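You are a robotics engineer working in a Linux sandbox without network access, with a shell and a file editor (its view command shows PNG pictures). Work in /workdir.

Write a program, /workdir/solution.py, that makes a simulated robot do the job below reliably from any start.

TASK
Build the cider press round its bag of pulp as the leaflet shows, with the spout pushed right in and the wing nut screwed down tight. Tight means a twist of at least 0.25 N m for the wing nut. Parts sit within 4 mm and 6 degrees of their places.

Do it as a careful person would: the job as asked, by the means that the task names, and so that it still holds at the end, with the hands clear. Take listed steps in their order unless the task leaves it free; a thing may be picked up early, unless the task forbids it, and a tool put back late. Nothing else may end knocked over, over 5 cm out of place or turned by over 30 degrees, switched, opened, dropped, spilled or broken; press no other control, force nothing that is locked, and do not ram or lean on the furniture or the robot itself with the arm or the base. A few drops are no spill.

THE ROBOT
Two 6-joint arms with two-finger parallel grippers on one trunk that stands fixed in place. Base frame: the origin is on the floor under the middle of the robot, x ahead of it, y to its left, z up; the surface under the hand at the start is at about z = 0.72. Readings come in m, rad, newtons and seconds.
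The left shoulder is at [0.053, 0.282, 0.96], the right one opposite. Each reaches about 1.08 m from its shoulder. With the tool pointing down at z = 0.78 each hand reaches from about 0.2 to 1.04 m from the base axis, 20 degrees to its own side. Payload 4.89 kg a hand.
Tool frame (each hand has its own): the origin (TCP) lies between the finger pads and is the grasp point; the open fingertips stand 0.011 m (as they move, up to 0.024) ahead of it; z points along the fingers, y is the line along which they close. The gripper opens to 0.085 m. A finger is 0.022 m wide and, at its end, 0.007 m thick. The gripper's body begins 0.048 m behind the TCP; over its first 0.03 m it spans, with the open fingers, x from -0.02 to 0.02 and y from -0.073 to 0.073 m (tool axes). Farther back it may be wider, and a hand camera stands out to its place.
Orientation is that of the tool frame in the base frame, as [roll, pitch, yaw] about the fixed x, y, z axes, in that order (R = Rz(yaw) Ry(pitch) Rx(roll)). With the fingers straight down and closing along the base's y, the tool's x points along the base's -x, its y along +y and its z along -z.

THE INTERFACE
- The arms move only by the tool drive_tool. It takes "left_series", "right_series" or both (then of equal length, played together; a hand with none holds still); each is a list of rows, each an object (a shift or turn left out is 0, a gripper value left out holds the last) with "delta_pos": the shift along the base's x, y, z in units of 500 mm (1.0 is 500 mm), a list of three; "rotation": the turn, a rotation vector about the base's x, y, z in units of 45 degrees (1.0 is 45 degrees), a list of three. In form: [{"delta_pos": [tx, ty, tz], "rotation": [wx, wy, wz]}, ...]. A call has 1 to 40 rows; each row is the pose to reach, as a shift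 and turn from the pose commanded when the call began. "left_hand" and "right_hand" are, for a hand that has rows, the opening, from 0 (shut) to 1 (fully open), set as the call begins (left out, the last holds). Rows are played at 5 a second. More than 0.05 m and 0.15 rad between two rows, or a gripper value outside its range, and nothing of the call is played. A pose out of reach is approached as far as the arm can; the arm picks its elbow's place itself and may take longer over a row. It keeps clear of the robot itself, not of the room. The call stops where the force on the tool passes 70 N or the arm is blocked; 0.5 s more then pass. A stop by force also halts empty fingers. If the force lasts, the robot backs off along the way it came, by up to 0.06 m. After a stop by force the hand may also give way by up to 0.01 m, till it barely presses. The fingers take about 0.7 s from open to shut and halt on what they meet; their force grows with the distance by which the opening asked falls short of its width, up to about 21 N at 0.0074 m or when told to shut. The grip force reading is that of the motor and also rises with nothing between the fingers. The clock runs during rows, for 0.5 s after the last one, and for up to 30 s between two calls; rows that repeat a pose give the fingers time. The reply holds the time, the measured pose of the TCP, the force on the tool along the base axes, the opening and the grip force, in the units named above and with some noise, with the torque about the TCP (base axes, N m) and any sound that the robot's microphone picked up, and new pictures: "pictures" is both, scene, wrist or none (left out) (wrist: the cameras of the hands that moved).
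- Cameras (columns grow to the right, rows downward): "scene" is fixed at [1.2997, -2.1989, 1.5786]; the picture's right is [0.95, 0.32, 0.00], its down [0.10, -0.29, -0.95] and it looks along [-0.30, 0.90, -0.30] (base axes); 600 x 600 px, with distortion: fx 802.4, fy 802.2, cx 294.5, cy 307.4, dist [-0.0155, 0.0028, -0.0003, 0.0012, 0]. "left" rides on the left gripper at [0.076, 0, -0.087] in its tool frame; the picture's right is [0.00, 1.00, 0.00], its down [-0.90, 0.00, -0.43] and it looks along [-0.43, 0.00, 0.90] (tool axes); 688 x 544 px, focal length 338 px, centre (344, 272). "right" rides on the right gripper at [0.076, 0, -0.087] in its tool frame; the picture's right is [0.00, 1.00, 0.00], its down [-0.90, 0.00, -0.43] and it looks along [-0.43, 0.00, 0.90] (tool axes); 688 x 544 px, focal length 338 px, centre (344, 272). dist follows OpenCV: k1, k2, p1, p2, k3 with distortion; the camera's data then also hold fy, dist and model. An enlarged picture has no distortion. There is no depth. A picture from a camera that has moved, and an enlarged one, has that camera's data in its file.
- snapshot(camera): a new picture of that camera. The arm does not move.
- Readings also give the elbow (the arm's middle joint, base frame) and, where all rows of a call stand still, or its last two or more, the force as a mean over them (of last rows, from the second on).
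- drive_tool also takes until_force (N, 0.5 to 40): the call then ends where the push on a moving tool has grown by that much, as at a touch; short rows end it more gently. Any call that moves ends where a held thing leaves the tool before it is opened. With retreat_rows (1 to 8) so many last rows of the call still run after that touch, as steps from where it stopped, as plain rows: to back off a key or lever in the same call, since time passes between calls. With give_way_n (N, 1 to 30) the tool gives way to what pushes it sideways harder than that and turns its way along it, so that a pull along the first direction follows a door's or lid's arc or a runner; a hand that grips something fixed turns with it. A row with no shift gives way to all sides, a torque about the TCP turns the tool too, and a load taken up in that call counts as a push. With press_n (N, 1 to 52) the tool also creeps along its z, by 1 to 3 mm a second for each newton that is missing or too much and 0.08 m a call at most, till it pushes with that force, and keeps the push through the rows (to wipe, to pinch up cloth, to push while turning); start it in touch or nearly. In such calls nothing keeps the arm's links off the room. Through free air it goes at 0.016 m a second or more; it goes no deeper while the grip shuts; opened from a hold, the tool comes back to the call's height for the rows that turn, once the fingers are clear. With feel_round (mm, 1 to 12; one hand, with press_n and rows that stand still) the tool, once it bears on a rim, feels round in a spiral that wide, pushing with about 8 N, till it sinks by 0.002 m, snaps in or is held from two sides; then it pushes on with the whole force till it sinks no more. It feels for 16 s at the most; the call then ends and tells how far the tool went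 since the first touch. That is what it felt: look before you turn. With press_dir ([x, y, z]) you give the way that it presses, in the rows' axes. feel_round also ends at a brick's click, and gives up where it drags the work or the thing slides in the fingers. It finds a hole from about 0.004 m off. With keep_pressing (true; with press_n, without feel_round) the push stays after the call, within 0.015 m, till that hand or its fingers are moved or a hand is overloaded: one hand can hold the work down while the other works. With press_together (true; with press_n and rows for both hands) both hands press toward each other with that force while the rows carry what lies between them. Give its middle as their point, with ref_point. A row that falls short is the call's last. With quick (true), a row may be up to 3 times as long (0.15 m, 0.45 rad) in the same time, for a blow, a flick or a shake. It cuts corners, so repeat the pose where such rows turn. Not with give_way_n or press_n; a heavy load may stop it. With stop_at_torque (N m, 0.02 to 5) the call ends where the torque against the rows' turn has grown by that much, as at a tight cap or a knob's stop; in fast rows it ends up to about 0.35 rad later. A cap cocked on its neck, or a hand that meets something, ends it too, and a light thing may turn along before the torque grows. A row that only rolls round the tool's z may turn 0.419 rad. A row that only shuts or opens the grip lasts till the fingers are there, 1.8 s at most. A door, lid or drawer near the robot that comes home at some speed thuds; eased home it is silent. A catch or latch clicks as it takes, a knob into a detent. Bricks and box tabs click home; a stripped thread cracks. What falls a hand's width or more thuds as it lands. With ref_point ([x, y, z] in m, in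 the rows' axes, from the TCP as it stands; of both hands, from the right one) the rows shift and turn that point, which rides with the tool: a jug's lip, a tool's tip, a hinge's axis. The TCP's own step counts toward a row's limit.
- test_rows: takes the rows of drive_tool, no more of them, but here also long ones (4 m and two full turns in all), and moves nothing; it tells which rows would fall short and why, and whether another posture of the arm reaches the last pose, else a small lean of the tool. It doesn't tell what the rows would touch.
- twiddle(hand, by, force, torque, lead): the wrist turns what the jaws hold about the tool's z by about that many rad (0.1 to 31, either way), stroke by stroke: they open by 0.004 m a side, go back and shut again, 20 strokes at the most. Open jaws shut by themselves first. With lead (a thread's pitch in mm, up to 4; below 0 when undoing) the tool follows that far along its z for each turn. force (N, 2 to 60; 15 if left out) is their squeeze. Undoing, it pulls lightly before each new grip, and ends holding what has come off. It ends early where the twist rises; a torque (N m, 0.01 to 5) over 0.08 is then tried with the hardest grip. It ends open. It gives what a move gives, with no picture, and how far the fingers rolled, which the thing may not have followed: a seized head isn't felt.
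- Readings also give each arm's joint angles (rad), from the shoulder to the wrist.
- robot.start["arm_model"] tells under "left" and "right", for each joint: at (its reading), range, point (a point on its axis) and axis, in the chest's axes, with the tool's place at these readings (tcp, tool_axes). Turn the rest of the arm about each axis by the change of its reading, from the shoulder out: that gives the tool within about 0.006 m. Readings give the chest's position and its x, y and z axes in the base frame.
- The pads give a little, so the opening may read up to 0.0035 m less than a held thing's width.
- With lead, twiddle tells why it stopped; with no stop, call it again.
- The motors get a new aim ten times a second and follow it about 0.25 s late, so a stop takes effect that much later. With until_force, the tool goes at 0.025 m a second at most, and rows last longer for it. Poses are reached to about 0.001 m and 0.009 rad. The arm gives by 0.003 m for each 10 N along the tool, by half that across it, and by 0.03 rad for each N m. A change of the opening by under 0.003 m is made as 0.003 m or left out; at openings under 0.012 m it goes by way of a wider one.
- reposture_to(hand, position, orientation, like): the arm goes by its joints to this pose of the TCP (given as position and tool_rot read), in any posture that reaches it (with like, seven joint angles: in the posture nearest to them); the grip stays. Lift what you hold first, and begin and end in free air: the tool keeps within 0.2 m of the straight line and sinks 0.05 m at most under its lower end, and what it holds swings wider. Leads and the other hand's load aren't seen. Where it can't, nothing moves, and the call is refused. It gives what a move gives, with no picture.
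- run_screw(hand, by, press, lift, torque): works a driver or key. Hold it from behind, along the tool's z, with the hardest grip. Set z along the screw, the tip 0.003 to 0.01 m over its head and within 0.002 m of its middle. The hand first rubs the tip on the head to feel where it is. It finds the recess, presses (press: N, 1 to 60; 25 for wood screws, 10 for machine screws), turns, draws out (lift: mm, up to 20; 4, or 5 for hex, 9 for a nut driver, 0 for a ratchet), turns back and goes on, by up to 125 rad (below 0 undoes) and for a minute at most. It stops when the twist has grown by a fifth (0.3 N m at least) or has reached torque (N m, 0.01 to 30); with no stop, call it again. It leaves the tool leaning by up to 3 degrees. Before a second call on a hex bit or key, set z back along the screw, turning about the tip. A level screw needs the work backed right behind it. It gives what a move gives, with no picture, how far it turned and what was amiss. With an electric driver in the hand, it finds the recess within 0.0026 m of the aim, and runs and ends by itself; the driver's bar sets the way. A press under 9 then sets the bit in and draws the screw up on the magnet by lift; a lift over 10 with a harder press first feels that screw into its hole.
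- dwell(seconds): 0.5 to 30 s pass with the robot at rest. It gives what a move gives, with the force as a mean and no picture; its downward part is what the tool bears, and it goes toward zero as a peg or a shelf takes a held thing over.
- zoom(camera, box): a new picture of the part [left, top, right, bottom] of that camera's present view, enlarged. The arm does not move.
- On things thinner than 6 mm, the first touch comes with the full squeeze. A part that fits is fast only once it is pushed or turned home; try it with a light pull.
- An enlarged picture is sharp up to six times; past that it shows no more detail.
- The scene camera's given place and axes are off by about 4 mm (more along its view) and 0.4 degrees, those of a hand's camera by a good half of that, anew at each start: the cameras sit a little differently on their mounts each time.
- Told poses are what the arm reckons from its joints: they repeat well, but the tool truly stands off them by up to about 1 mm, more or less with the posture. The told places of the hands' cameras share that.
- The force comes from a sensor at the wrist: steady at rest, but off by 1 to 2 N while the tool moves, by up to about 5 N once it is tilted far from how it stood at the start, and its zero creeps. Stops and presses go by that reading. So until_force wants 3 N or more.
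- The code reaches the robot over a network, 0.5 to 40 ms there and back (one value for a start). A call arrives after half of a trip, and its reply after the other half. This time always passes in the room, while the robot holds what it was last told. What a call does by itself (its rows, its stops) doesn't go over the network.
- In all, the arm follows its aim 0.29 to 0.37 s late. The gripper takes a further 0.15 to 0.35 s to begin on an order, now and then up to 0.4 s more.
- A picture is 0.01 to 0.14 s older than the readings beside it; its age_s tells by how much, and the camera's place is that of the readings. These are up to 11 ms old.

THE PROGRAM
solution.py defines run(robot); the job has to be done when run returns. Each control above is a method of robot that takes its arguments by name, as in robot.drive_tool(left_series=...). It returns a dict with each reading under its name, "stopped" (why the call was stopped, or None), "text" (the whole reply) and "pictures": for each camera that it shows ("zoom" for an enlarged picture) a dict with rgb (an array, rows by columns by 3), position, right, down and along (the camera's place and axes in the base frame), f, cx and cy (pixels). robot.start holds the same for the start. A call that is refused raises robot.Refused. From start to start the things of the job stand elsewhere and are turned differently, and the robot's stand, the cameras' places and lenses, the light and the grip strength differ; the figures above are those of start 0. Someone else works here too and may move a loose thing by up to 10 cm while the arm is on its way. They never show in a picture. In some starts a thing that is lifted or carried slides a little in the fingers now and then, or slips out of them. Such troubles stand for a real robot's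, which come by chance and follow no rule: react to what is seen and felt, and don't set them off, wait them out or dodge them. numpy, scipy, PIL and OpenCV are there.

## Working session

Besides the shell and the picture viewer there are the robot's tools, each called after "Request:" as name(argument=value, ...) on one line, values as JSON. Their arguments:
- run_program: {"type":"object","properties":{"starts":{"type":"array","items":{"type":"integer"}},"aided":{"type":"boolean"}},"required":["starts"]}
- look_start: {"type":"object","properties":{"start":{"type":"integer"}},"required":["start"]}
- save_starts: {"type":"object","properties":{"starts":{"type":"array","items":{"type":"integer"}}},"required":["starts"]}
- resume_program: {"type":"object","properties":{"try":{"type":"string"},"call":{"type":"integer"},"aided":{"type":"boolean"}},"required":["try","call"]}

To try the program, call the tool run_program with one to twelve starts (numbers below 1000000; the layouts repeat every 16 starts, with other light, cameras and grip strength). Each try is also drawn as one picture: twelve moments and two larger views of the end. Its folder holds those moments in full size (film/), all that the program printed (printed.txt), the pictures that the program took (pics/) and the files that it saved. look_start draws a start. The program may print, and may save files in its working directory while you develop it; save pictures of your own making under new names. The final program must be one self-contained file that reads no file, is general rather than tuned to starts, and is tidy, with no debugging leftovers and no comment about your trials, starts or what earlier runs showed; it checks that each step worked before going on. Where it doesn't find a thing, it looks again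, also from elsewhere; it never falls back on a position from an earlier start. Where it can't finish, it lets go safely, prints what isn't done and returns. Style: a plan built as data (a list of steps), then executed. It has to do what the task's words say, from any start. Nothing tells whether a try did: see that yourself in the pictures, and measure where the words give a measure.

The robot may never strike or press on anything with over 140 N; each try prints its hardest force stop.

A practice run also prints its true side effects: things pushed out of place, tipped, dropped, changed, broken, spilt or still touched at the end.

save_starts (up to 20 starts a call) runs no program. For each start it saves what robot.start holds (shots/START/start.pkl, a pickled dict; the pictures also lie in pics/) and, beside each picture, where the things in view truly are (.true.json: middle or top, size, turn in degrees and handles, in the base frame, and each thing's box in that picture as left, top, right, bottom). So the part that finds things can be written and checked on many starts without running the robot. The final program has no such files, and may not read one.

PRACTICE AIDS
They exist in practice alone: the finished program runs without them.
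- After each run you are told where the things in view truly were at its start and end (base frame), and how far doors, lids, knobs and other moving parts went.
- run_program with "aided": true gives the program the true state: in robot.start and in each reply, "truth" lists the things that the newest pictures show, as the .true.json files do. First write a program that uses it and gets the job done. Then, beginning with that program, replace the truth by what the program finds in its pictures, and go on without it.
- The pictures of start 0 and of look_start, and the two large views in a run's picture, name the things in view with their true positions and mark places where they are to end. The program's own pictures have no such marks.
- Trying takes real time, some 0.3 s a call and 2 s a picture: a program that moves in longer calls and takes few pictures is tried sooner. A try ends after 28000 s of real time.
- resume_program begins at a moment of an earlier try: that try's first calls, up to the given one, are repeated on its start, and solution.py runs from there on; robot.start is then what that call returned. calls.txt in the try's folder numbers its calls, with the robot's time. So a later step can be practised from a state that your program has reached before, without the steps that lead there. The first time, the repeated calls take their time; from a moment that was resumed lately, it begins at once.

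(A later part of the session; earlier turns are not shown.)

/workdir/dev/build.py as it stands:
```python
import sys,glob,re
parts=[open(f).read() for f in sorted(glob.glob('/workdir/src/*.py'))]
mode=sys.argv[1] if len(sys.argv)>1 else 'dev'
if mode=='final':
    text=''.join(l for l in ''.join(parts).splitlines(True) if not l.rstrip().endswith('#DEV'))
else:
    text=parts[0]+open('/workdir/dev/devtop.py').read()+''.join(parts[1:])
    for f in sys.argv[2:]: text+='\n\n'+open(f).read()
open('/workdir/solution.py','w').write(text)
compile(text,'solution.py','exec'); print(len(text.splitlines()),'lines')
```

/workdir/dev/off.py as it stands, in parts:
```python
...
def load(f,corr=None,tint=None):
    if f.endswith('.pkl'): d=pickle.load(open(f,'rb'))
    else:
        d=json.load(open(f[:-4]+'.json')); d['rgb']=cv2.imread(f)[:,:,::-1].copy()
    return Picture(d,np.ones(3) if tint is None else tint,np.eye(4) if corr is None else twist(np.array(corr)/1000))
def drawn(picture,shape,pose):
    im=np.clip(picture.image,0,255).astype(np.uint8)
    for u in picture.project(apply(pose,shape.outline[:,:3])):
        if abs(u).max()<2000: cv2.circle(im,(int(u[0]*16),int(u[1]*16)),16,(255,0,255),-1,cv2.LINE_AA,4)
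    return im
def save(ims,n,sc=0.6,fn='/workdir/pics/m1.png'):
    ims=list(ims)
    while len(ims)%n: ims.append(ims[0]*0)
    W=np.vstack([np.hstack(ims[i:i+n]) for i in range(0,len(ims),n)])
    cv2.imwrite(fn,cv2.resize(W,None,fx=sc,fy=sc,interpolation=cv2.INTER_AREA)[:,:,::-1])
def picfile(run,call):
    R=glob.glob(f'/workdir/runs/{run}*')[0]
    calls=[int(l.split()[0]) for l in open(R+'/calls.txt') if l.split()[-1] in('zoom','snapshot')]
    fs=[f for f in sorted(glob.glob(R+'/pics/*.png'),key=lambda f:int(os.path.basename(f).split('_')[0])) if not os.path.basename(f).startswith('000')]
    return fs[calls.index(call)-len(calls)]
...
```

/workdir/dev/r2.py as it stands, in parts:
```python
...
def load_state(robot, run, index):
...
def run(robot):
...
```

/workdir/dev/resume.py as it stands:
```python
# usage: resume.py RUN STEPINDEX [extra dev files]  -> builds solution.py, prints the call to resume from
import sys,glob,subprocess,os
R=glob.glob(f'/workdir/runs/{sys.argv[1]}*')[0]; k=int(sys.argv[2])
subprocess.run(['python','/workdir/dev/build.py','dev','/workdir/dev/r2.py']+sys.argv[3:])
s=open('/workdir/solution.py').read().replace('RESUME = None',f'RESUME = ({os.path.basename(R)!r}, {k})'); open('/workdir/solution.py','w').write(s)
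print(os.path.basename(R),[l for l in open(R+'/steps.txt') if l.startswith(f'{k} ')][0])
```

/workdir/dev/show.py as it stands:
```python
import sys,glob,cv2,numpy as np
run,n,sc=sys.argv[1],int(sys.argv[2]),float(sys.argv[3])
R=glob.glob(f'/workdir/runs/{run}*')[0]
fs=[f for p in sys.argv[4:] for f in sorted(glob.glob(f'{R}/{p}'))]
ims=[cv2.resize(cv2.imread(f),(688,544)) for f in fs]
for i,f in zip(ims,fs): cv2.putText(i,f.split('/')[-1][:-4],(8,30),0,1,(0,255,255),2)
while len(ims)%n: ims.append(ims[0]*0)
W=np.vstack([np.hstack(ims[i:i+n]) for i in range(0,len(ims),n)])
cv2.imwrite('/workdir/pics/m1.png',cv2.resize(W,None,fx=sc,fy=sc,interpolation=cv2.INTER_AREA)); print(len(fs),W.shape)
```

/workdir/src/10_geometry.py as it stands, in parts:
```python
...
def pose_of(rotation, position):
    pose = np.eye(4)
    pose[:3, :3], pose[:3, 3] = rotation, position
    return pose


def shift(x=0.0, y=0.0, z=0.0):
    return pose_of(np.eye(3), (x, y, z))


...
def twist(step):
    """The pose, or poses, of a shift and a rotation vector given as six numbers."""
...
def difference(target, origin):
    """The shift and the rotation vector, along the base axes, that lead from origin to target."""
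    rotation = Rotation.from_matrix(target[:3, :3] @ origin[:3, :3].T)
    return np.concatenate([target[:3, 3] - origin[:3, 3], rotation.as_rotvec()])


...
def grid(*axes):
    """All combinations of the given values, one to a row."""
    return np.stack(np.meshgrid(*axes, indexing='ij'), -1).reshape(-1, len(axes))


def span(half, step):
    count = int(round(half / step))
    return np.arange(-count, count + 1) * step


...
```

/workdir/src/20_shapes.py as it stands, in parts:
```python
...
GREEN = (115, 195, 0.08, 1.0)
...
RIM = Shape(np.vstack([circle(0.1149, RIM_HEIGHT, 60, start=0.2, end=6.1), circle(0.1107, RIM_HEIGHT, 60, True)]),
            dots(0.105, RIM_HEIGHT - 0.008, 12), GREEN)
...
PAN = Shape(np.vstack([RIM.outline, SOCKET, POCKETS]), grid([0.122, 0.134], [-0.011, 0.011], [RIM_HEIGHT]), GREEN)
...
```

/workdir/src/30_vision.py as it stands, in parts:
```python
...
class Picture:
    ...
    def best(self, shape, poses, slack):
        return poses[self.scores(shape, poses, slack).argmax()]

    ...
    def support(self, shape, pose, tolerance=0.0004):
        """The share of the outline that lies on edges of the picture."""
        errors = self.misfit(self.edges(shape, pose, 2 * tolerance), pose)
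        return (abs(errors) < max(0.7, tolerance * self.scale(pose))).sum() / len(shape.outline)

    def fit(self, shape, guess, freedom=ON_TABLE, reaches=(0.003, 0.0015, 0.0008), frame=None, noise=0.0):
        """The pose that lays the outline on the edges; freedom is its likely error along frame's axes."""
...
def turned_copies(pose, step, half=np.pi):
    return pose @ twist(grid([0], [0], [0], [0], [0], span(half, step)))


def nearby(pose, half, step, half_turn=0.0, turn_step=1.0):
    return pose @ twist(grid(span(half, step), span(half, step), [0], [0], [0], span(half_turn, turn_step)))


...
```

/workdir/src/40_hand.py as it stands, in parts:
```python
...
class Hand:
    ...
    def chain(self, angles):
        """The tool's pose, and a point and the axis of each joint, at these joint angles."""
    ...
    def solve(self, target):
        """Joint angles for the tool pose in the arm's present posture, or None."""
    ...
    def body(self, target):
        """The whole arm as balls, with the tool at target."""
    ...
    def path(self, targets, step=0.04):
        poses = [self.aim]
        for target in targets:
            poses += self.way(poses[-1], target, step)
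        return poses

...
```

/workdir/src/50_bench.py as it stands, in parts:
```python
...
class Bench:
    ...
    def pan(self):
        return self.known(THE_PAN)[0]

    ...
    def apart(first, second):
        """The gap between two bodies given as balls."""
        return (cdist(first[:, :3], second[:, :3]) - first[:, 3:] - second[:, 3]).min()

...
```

View /workdir/pics/m1.png

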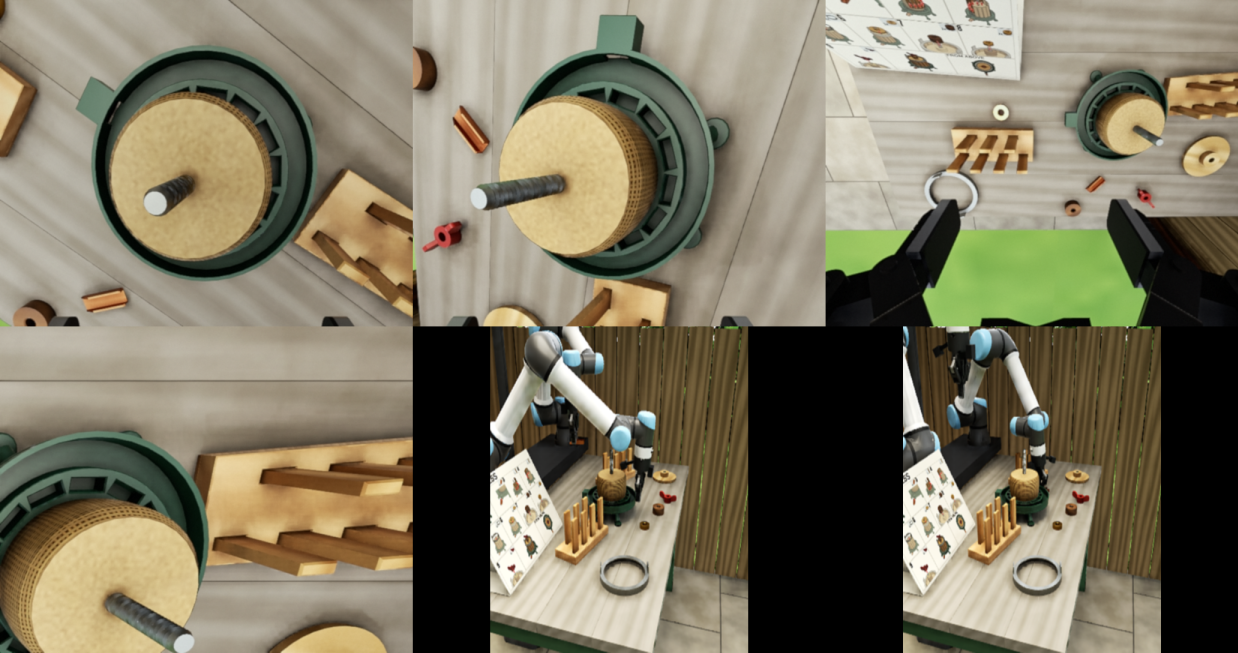

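```bash
cd /workdir && grep "^\[69\]" runs/016_start3/trace.txt | cut -c1-700; sed -n 69,70p runs/016_start3/calls.txt | cut -c1-200
```

```text
[69] t 130.9 left [0.3533, -0.1037, 0.9882] [3.14, -0.004, 0.27] w 0.0241 F [0.6, 0.8, -0.6] M [-0.11, 0.09, 0.0] {} None []
69 130.9 s drive_tool
70 131.8 s drive_tool
```

```bash
cd /workdir && sed -i "s#R=glob.glob(f'/workdir/runs/{run}\*')\[0\]#R=sorted(glob.glob(f'/workdir/runs/{run}*'),key=len)[0]#" dev/off.py dev/show.py && sed -i "s#R=glob.glob(f'/workdir/runs/{sys.argv\[1\]}\*')\[0\]#R=sorted(glob.glob(f'/workdir/runs/{sys.argv[1]}*'),key=len)[0]#" dev/resume.py && cat > dev/offjob.py <<'E'
import pickle,glob,time,os,json,sys,types
import numpy as np
CALLS=[0]
_src=sorted(glob.glob('/workdir/src/*.py'))
exec(''.join(open(f).read() for f in _src))
exec(open('/workdir/dev/r2.py').read().split('def begin')[0])
np.set_printoptions(suppress=True,precision=3,linewidth=200)
def six(p, o=np.eye(4)): return np.round(difference(inv(o) @ p, np.eye(4)) * 1000, 1)
def log(*a): print(*[np.round(x, 3).tolist() if isinstance(x, (np.ndarray, float, np.floating)) else x for x in a])
def job_at(run,index):
    r=types.SimpleNamespace(start=pickle.load(open('/workdir/dev/starts/%s.pkl'%run.split('start')[1],'rb')))
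    return load_state(r,run,index)
def P(p,r): return pose_of(Rotation.from_euler('xyz',r).as_matrix(),p)
E
python - <<'E'
import sys; sys.path.insert(0,'/workdir/dev')
from offjob import *
j=job_at('016_start3',5); L,R=j.hands
a=P([0.3519,-0.1174,0.988],[3.138,-0.003,0.188]); b=P([0.6662,-0.1427,0.7998],[-3.138,-0.096,-3.135])
A,B=L.body(a),R.body(b)
D=cdist(A[:,:3],B[:,:3])-A[:,3:]-B[:,3]; i,k=np.unravel_index(D.argmin(),D.shape); print(D.min(),i,k,A[i],B[k])
print(L.chain(L.solve(a))[1]); print(R.chain(R.solve(b))[1])
for z in (0.9,0.85,0.8): print(z,j.apart(L.body(shift(0,-0.03,z-0.988)@a),B))
E
python - <<'E'
import sys; sys.path.insert(0,'/workdir/dev')
from off import *
ims=[cv2.imread(picfile('016_start1',c))[:,:,::-1] for c in (24,26,44)]
ims+=[cv2.resize(cv2.imread(f)[:,:,::-1],(688,544)) for f in (sorted(glob.glob('/workdir/runs/016_start3/film/*'))[k] for k in (-1,))]
save([cv2.resize(i,(688,544)) for i in ims],2,0.7)
E
```

```text
0.038634489265480146 77 9 [ 0.351 -0.117  1.218  0.05 ] [ 0.291 -0.231  1.291  0.06 ]
[[ 0.06   0.42   0.96 ]
 [-0.044  0.329  0.96 ]
 [ 0.139  0.319  1.365]
 [ 0.381  0.042  1.23 ]
 [ 0.285 -0.041  1.23 ]
 [ 0.351 -0.117  1.13 ]]
[[ 0.06  -0.42   0.96 ]
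 [ 0.03  -0.285  0.96 ]
 [ 0.318 -0.355  1.291]
 [ 0.62  -0.287  1.05 ]
 [ 0.592 -0.163  1.05 ]
 [ 0.68  -0.142  0.941]]
0.9 0.06603433662402569
0.85 0.09557722547222874
0.8 0.1244396328640035
```

View /workdir/pics/m1.png

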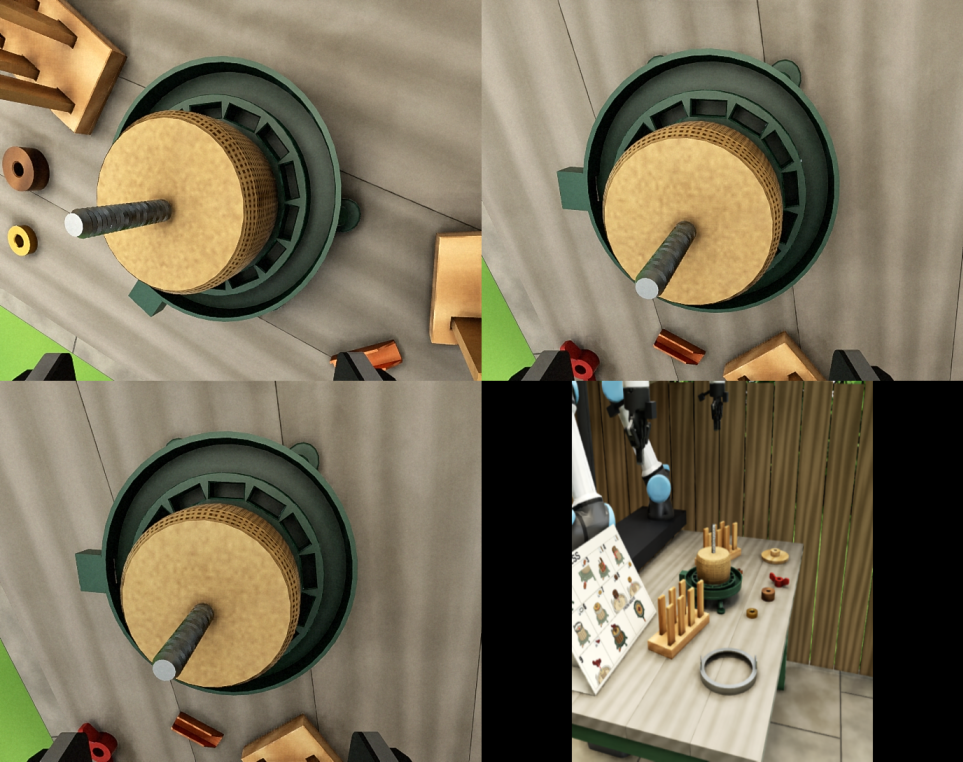

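```bash
cd /workdir && cat > dev/o3.py <<'E'
import sys; sys.path.insert(0,'/workdir/dev')
from off import *
import offjob
j=offjob.job_at('016_start1',2); pan=j.pan.pose; tint=j.hands[0].tint
ims=[]
for c in (18,20,22,24,26,42,44):
    p=load(picfile('016_start1',c),None,tint)
    a=p.best(RIM, nearby(pan, 0.016, 0.002), 0.002)
    t=time.time()
    guesses=pan@twist(grid(span(0.014,0.002),span(0.014,0.002),span(0.008,0.004),[0],[0],[0]))
    b=p.best(RIM,guesses,0.0015)
    b2=p.best(PAN,guesses,0.0015)
    out=[]
    for g in (a,b,b2):
        f=p.fit(RIM,g,[0.01, 0.01, 0.004, 0.004, 0.004, 1e-5])
        f=p.best(PAN, turned_copies(f, 0.01, 0.08), 0.001)
        f=p.fit(PAN, f, [0.01, 0.01, 0.004, 0.006, 0.006, 0.1], (0.002, 0.001, 0.0007))
        out+=[six(g,pan)[:3],round(p.support(RIM,f),2)]
    print(c,*out,time.time()-t)
    if c in (24,26): ims.append(drawn(p,RIM,a)); ims.append((p.masks[GREEN][...,None]*np.ones(3)*255).astype(np.uint8))
save(ims,2,0.7)
E
python dev/o3.py
```

```text
18 [-4. -4.  0.] 0.99 [-0.  2. -8.] 0.99 [-0.  2. -4.] 0.99 0.20406866073608398
20 [-2.  4.  0.] 0.78 [-0. -0. -8.] 0.78 [-2. -0. -4.] 0.78 0.23478198051452637
22 [-2.  2.  0.] 1.0 [-4. -4. -8.] 1.0 [-2. -4. -4.] 1.0 0.17778921127319336
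24 [  6. -10.   0.] 0.3 [ 2. -6. -4.] 0.78 [ 2. -6. -4.] 0.78 0.18962693214416504
26 [2. 6. 0.] 0.07 [ 4. -2. -4.] 0.9 [ 4. -2. -4.] 0.9 0.2115170955657959
42 [  6. -10.   0.] 0.27 [ 2. -6. -4.] 0.78 [ 2. -6. -4.] 0.78 0.21557283401489258
44 [-0.  4.  0.] 0.9 [ 6.  2. -8.] 0.9 [ 4. -2. -4.] 0.9 0.18439722061157227
```

```bash
cd /workdir && sed -n '/== push the spout/,/== stand stave 1 /p' runs/016_start1/log.txt runs/016_start2/log.txt | cut -c1-200; for r in 1 2; do sed -n '/== push the spout/,/== stand stave 1 /p' runs/016_start$r/log.txt | grep -c . ; grep -h "fine\|^.* stroke.*stopped" runs/016_start$r/log.txt | cut -c1-150| tail -4;  sed -n '/== put the hoop/,/== screw/p' runs/016_start$r/log.txt | grep -v "==\|close\|choice" | cut -c1-150; done
```

```text
[72] == push the spout into its socket
[72] choice spout 1.101 right [-9.5, 0.0, 26.6, 0.0, 0.0, 3141.6] [655.6, 58.5, 719.6, 0.0, 0.0, -701.8]
[75] close spout 0.9886 [1.2, -0.1, 0.0, 0.0, 0.0, 2.2]
[80] fingers spout 0.8068 0.8295 [0.7, -0.1, -1.0, 0.0, -1.8, -0.9] [0.8, -0.1, -1.2, 0.1, -0.1, -0.5]
[83] view pan left 0.9667 [0.1, -0.0, -0.0, 0.0, 0.0, 0.6]
[83] backstop 1.101 [-129.9, -0.0, 80.0, -0.0, -100.0, -0.0]
[86] backstop at [-2.3, -0.1, 0.4, 5.1, -1.0, -5.1] [-0.4, 0.3, 0.0]
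[88] fingers spout 0.8295 0.8068 [0.4, 0.3, -1.0, 0.0, -3.0, -0.8] [1.1, 0.3, -1.5, -0.0, -10.8, -2.5]
[90] fingers spout 0.8409 0.8295 [0.4, 0.4, -1.0, 0.0, -1.0, -0.6] [1.1, 0.5, -1.5, -0.0, -7.9, -2.5]
[91] socket 1.0 [-0.8, 1.1, 0.0, -0.0, -0.0, 0.0]
[93] start [-1.6, -0.2, 0.0, 1.6, -8.0, 0.3] [4.9, -1.0, -0.5]
[94] pushed [7.7, 1.1, 0.5, 1.7, 27.0, -5.3] [-1.546, -0.8123, 0.7] stopped in row 40 (right hand): the force on the tool changed by as much as was asked; the commanded pose now lies on the row's line
[95] eased [-2.7, 0.1, 0.4]
[98] socket 1.0 [-5.6, -0.8, 0.0, -0.0, -0.0, 0.0]
[98] spout [1.0, 0.0, 0.0, -0.0, 0.0, -0.6] 1.0
[99] == stand stave 1 in its pocket
[61] == push the spout into its socket
[61] choice spout 0.741 right [-9.5, 0.0, 26.6, 0.0, 0.0, 3141.6] [787.1, -75.0, 719.4, 0.0, 0.0, -3116.3]
[63] close spout 1.0 [-1.1, 1.0, 0.0, 0.0, 0.0, -3.0]
[68] fingers spout 0.875 0.8636 [0.6, 0.3, -0.3, 0.1, -0.1, -3.4] [0.6, 0.3, -0.3, 0.2, 0.3, -5.0]
[71] view pan left 0.925 [0.3, 0.1, -0.0, -0.0, 0.0, 0.4]
[71] backstop 1.0773 [-129.9, -0.0, 80.0, -157.0, 0.0, 3137.7]
[74] backstop at [2.7, 0.1, 0.4, -3.7, 3.0, 1.3] [0.3, 0.8, 0.3]
[76] fingers spout 0.7955 0.7955 [0.9, -0.7, -0.1, -0.1, -1.1, -4.2] [0.9, -0.7, -0.2, -0.1, -1.1, -4.3]
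[78] fingers spout 0.8523 0.8523 [0.7, -0.4, -0.5, 0.0, -2.4, -4.9] [0.7, -0.4, -0.6, 0.2, -1.5, -6.0]
[79] socket 1.0 [-1.3, -1.6, 0.0, -0.0, -0.0, 0.0]
[81] start [-1.4, -0.1, 0.4, 1.6, -5.5, -2.0] [-0.7, -5.6, -1.3]
[82] pushed [6.7, 0.5, -0.9, -3.5, 11.5, -3.0] [1.1757, 0.3842, -2.7] stopped in row 36 (right hand): the force on the tool changed by as much as was asked; the commanded pose now lies on the row's li
[83] eased [-2.7, -0.7, -2.7]
[86] socket 1.0 [-5.1, -0.5, 0.0, 0.0, -0.0, -0.0]
[86] spout [2.3, -0.2, -0.0, -0.0, -0.0, 4.1] 0.9118
[87] == stand stave 1 in its pocket
16
[558] fine [-0.9, 0.2, 223.8, -2.3, 4.6, 678.6] [0.29, 0.33, 0.36] [0.07, 0.15, 0.09] 0.0351
[559] fine [-0.9, 0.3, 223.8, -1.0, 5.0, 643.6] [0.7, 0.23, 0.46] [-0.03, 0.01, 0.05] 0.0348
[560] fine [-1.0, 0.2, 223.8, -1.0, 5.0, 618.6] [-0.12, -0.21, 0.58] [0.16, 0.15, 0.1] 0.0348
[561] fine [-0.9, 0.2, 223.8, -1.9, 4.7, 592.6] [0.31, 0.01, 0.49] [0.06, 0.06, 0.4] 0.0348
[354] fingers hoop 0.25 0.25 [0.7, 0.2, 0.2, 12.3, -2.2, -1.5] [0.7, 0.2, 0.1, 13.0, -2.7, -0.6]
[356] fingers hoop 0.225 0.0708 [0.6, 1.0, -0.0, 14.0, 1.2, -2.6] [0.2, 0.9, 15.2, 9.7, 230.8, -3.9]
[357] pan right 0.4333 0.2081 [0.0, 0.4, 0.0, -0.0, 0.0, -1.1]
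[360] lower hoop [0.0, 0.1, 0.2, 7.8, 8.6, 4.0] [0.1, -0.4, -2.0]
[363] confirm hoop 0.8562 [-0.1, 0.6, -0.1, -0.0, 0.0, -2.1]
[370] fingers plate 0.8026 0.8026 [-0.2, 0.4, -0.6, 0.4, -1.2, 2.7] [-0.2, 0.4, -0.6, 0.5, -1.4, 3.4]
[372] fingers plate 0.8289 0.8289 [-0.4, -0.1, -1.1, 0.5, -2.2, 3.5] [-0.4, -0.1, -1.1, 0.6, -2.3, 4.1]
[373] pan right 0.0 0.0 [0.0, -0.0, -0.0, 0.0, -0.0, -0.0]
[377] lower plate [0.5, -0.0, 0.8, 2.5, 0.8, -5.3] [0.5, -0.3, 1.7]
[380] confirm plate 0.7697 [0.5, 0.1, 0.4, 0.0, -0.0, 0.0]
[387] fingers block 0.7 0.7 [0.0, 0.4, -0.7, -0.2, -0.9, -0.0] [0.1, 0.4, -0.8, -1.1, 0.7, -0.4]
[389] fingers block 0.75 0.75 [-0.2, 0.1, -0.5, -0.4, 1.3, -0.0] [-0.2, 0.2, -0.6, -1.3, 2.4, -0.1]
[390] pan right 0.3583 0.1243 [0.2, -0.2, 0.0, -0.0, 0.0, 0.0]
[394] lower block [0.3, 0.1, 0.8, 1.9, -0.7, 0.8] [0.3, -0.1, 0.9]
[397] confirm block 0.875 [0.8, 0.0, 0.7, -0.0, -0.0, -0.0]
[404] fingers washer 0.875 0.875 [0.4, 0.4, -0.5, -0.1, -9.8, 0.0] [0.6, 0.4, -0.7, -0.6, -7.8, -0.1]
[406] fingers washer 0.925 0.925 [-0.3, 0.2, -0.9, -0.3, -6.0, 0.0] [-0.3, 0.2, -1.0, -1.1, -5.7, -0.1]
[407] pan right 0.3667 0.1272 [0.1, 0.2, 0.0, -0.0, 0.0, -0.0]
[410] lower washer [0.2, 0.3, 1.0, -6.3, -2.0, 2.0] [0.3, -0.3, 0.4]
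[413] confirm washer 0.8875 [0.2, 0.2, 1.2, -0.0, -0.0, -0.0]
[421] fingers wing nut 0.7333 0.7583 [0.1, 0.0, 0.1, 0.1, 0.4, 3.4] [0.2, 0.0, 0.0, -0.0, 3.0, 3.6]
[423] fingers wing nut 0.8333 0.8333 [-0.2, -0.5, 0.2, -0.2, 2.1, 7.3] [-0.3, -0.6, 0.3, -0.4, 1.7, 8.9]
[424] pan left 0.3833 0.1329 [0.1, -1.2, -0.0, 0.0, -0.0, 0.0]
[427] lower wing nut [-0.1, 0.1, -5.2, -0.4, 0.0, -0.9] [-0.3, -1.3, -0.7]
[429] stroke [-0.9, 1.7, 234.6, 7.4, 3.9, -1941.9] [-1.4, 4.5, 4.5] [-0.07, 0.06, 0.06] 0.036 None
[432] confirm wing nut 0.8875 [-0.1, 0.0, 0.4, -0.0, 0.0, 7.2]
16
[548] fine [0.3, 0.2, 224.5, -2.5, 0.5, 2188.6] [-0.06, 0.28, 0.94] [-0.07, -0.1, 0.03] 0.0352
[549] fine [0.3, 0.2, 224.5, -1.9, 1.6, 2157.6] [0.0, 0.36, 1.14] [0.15, 0.23, -0.06] 0.0347
[550] fine [0.2, 0.4, 224.5, -2.4, 0.7, 2135.6] [0.5, 0.53, 0.93] [0.25, 0.23, 0.2] 0.0347
[551] fine [0.2, 0.3, 224.5, -3.1, -0.5, 2111.6] [0.09, 0.14, 1.19] [0.2, 0.09, 0.43] 0.0347
[342] fingers hoop 0.2375 0.2333 [-0.1, 0.5, -0.0, 13.0, -5.1, -3.2] [-0.5, 0.7, 0.6, 10.1, -6.9, -8.8]
[344] fingers hoop 0.2417 0.0833 [-0.6, 1.3, 0.1, 9.4, -6.4, 2.3] [-1.1, 2.1, 18.5, 29.4, 266.1, 0.4]
[345] pan right 0.4333 0.263 [0.6, -0.0, 0.0, -0.0, -0.0, -1.1]
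[348] lower hoop [0.9, -0.1, -0.6, -2.6, 3.2, 2.3] [-0.2, -0.9, -1.9]
[351] confirm hoop 0.8625 [1.1, 0.1, -0.5, 0.0, 0.0, -8.0]
[358] fingers plate 0.8026 0.8026 [-0.2, -0.1, 0.1, -0.4, 0.2, -3.1] [-0.2, -0.1, 0.1, -0.5, 0.4, -3.7]
[360] fingers plate 0.7566 0.7566 [0.7, 0.5, 0.7, -0.7, 1.6, -4.7] [0.7, 0.5, 0.8, -0.8, 1.5, -5.5]
[361] pan right 0.0 0.0 [0.0, 0.0, 0.0, 0.0, -0.0, 0.0]
[365] lower plate [-0.0, -0.5, -0.2, -0.0, 3.6, -1.6] [-0.6, -0.6, 0.2]
[368] confirm plate 0.7697 [0.4, 0.1, -0.5, 0.0, 0.0, 0.0]
[376] fingers block 0.6875 0.7 [0.1, 0.8, -0.3, 0.2, -4.7, -0.1] [0.1, 0.9, -0.3, 0.5, -4.7, -0.1]
[378] fingers block 0.7625 0.7375 [-0.0, 0.7, -0.1, 0.3, -1.7, -0.1] [-0.1, 0.7, -0.0, 0.6, -2.9, -0.1]
[379] pan left 0.3667 0.1272 [0.5, 1.9, -0.0, -0.0, -0.0, -0.0]
[383] lower block [-0.1, 0.3, 0.1, 1.3, 2.3, -0.0] [0.7, 0.2, 1.3]
[386] confirm block 0.8375 [-0.1, 0.6, 0.1, -0.0, -0.0, 0.0]
[394] fingers washer 0.95 0.925 [-0.0, 0.5, -0.1, -0.2, -0.1, 0.0] [-0.0, 0.5, -0.2, -0.9, 0.3, -0.0]
[396] fingers washer 0.9125 0.925 [-0.7, 0.5, -0.2, -0.3, 0.6, 0.0] [-0.8, 0.5, -0.0, -1.1, -2.7, -0.1]
[397] pan right 0.3333 0.1994 [-1.0, -1.8, 0.0, -0.0, -0.0, 1.9]
[400] lower washer [-0.7, -0.7, 0.2, 0.9, -0.4, 5.0] [0.1, -0.7, 1.1]
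[403] confirm washer 0.85 [-0.2, -0.8, 0.7, 0.0, 0.0, 0.1]
[411] fingers wing nut 0.7417 0.7333 [0.1, 1.0, -0.0, -0.0, -0.1, 0.1] [0.3, 1.0, -0.2, -0.6, 3.3, -0.2]
[413] fingers wing nut 0.7917 0.725 [-0.3, -0.3, -0.3, -0.1, 1.7, -0.1] [0.2, -0.3, -0.7, -0.2, 10.3, -2.3]
[414] pan left 0.3167 0.1965 [0.7, 1.4, -0.0, 0.0, 0.0, -2.2]
[417] lower wing nut [0.1, -0.1, -4.8, 6.7, -0.3, -2.3] [0.4, -0.4, -2.4]
[419] stroke [0.8, -1.0, 235.2, 6.2, -3.0, -504.5] [-5.7, -0.5, 3.9] [0.05, 0.03, 0.04] 0.036 None
[422] confirm wing nut 0.9 [-0.5, 1.1, 0.4, 0.0, 0.0, -4.4]
```

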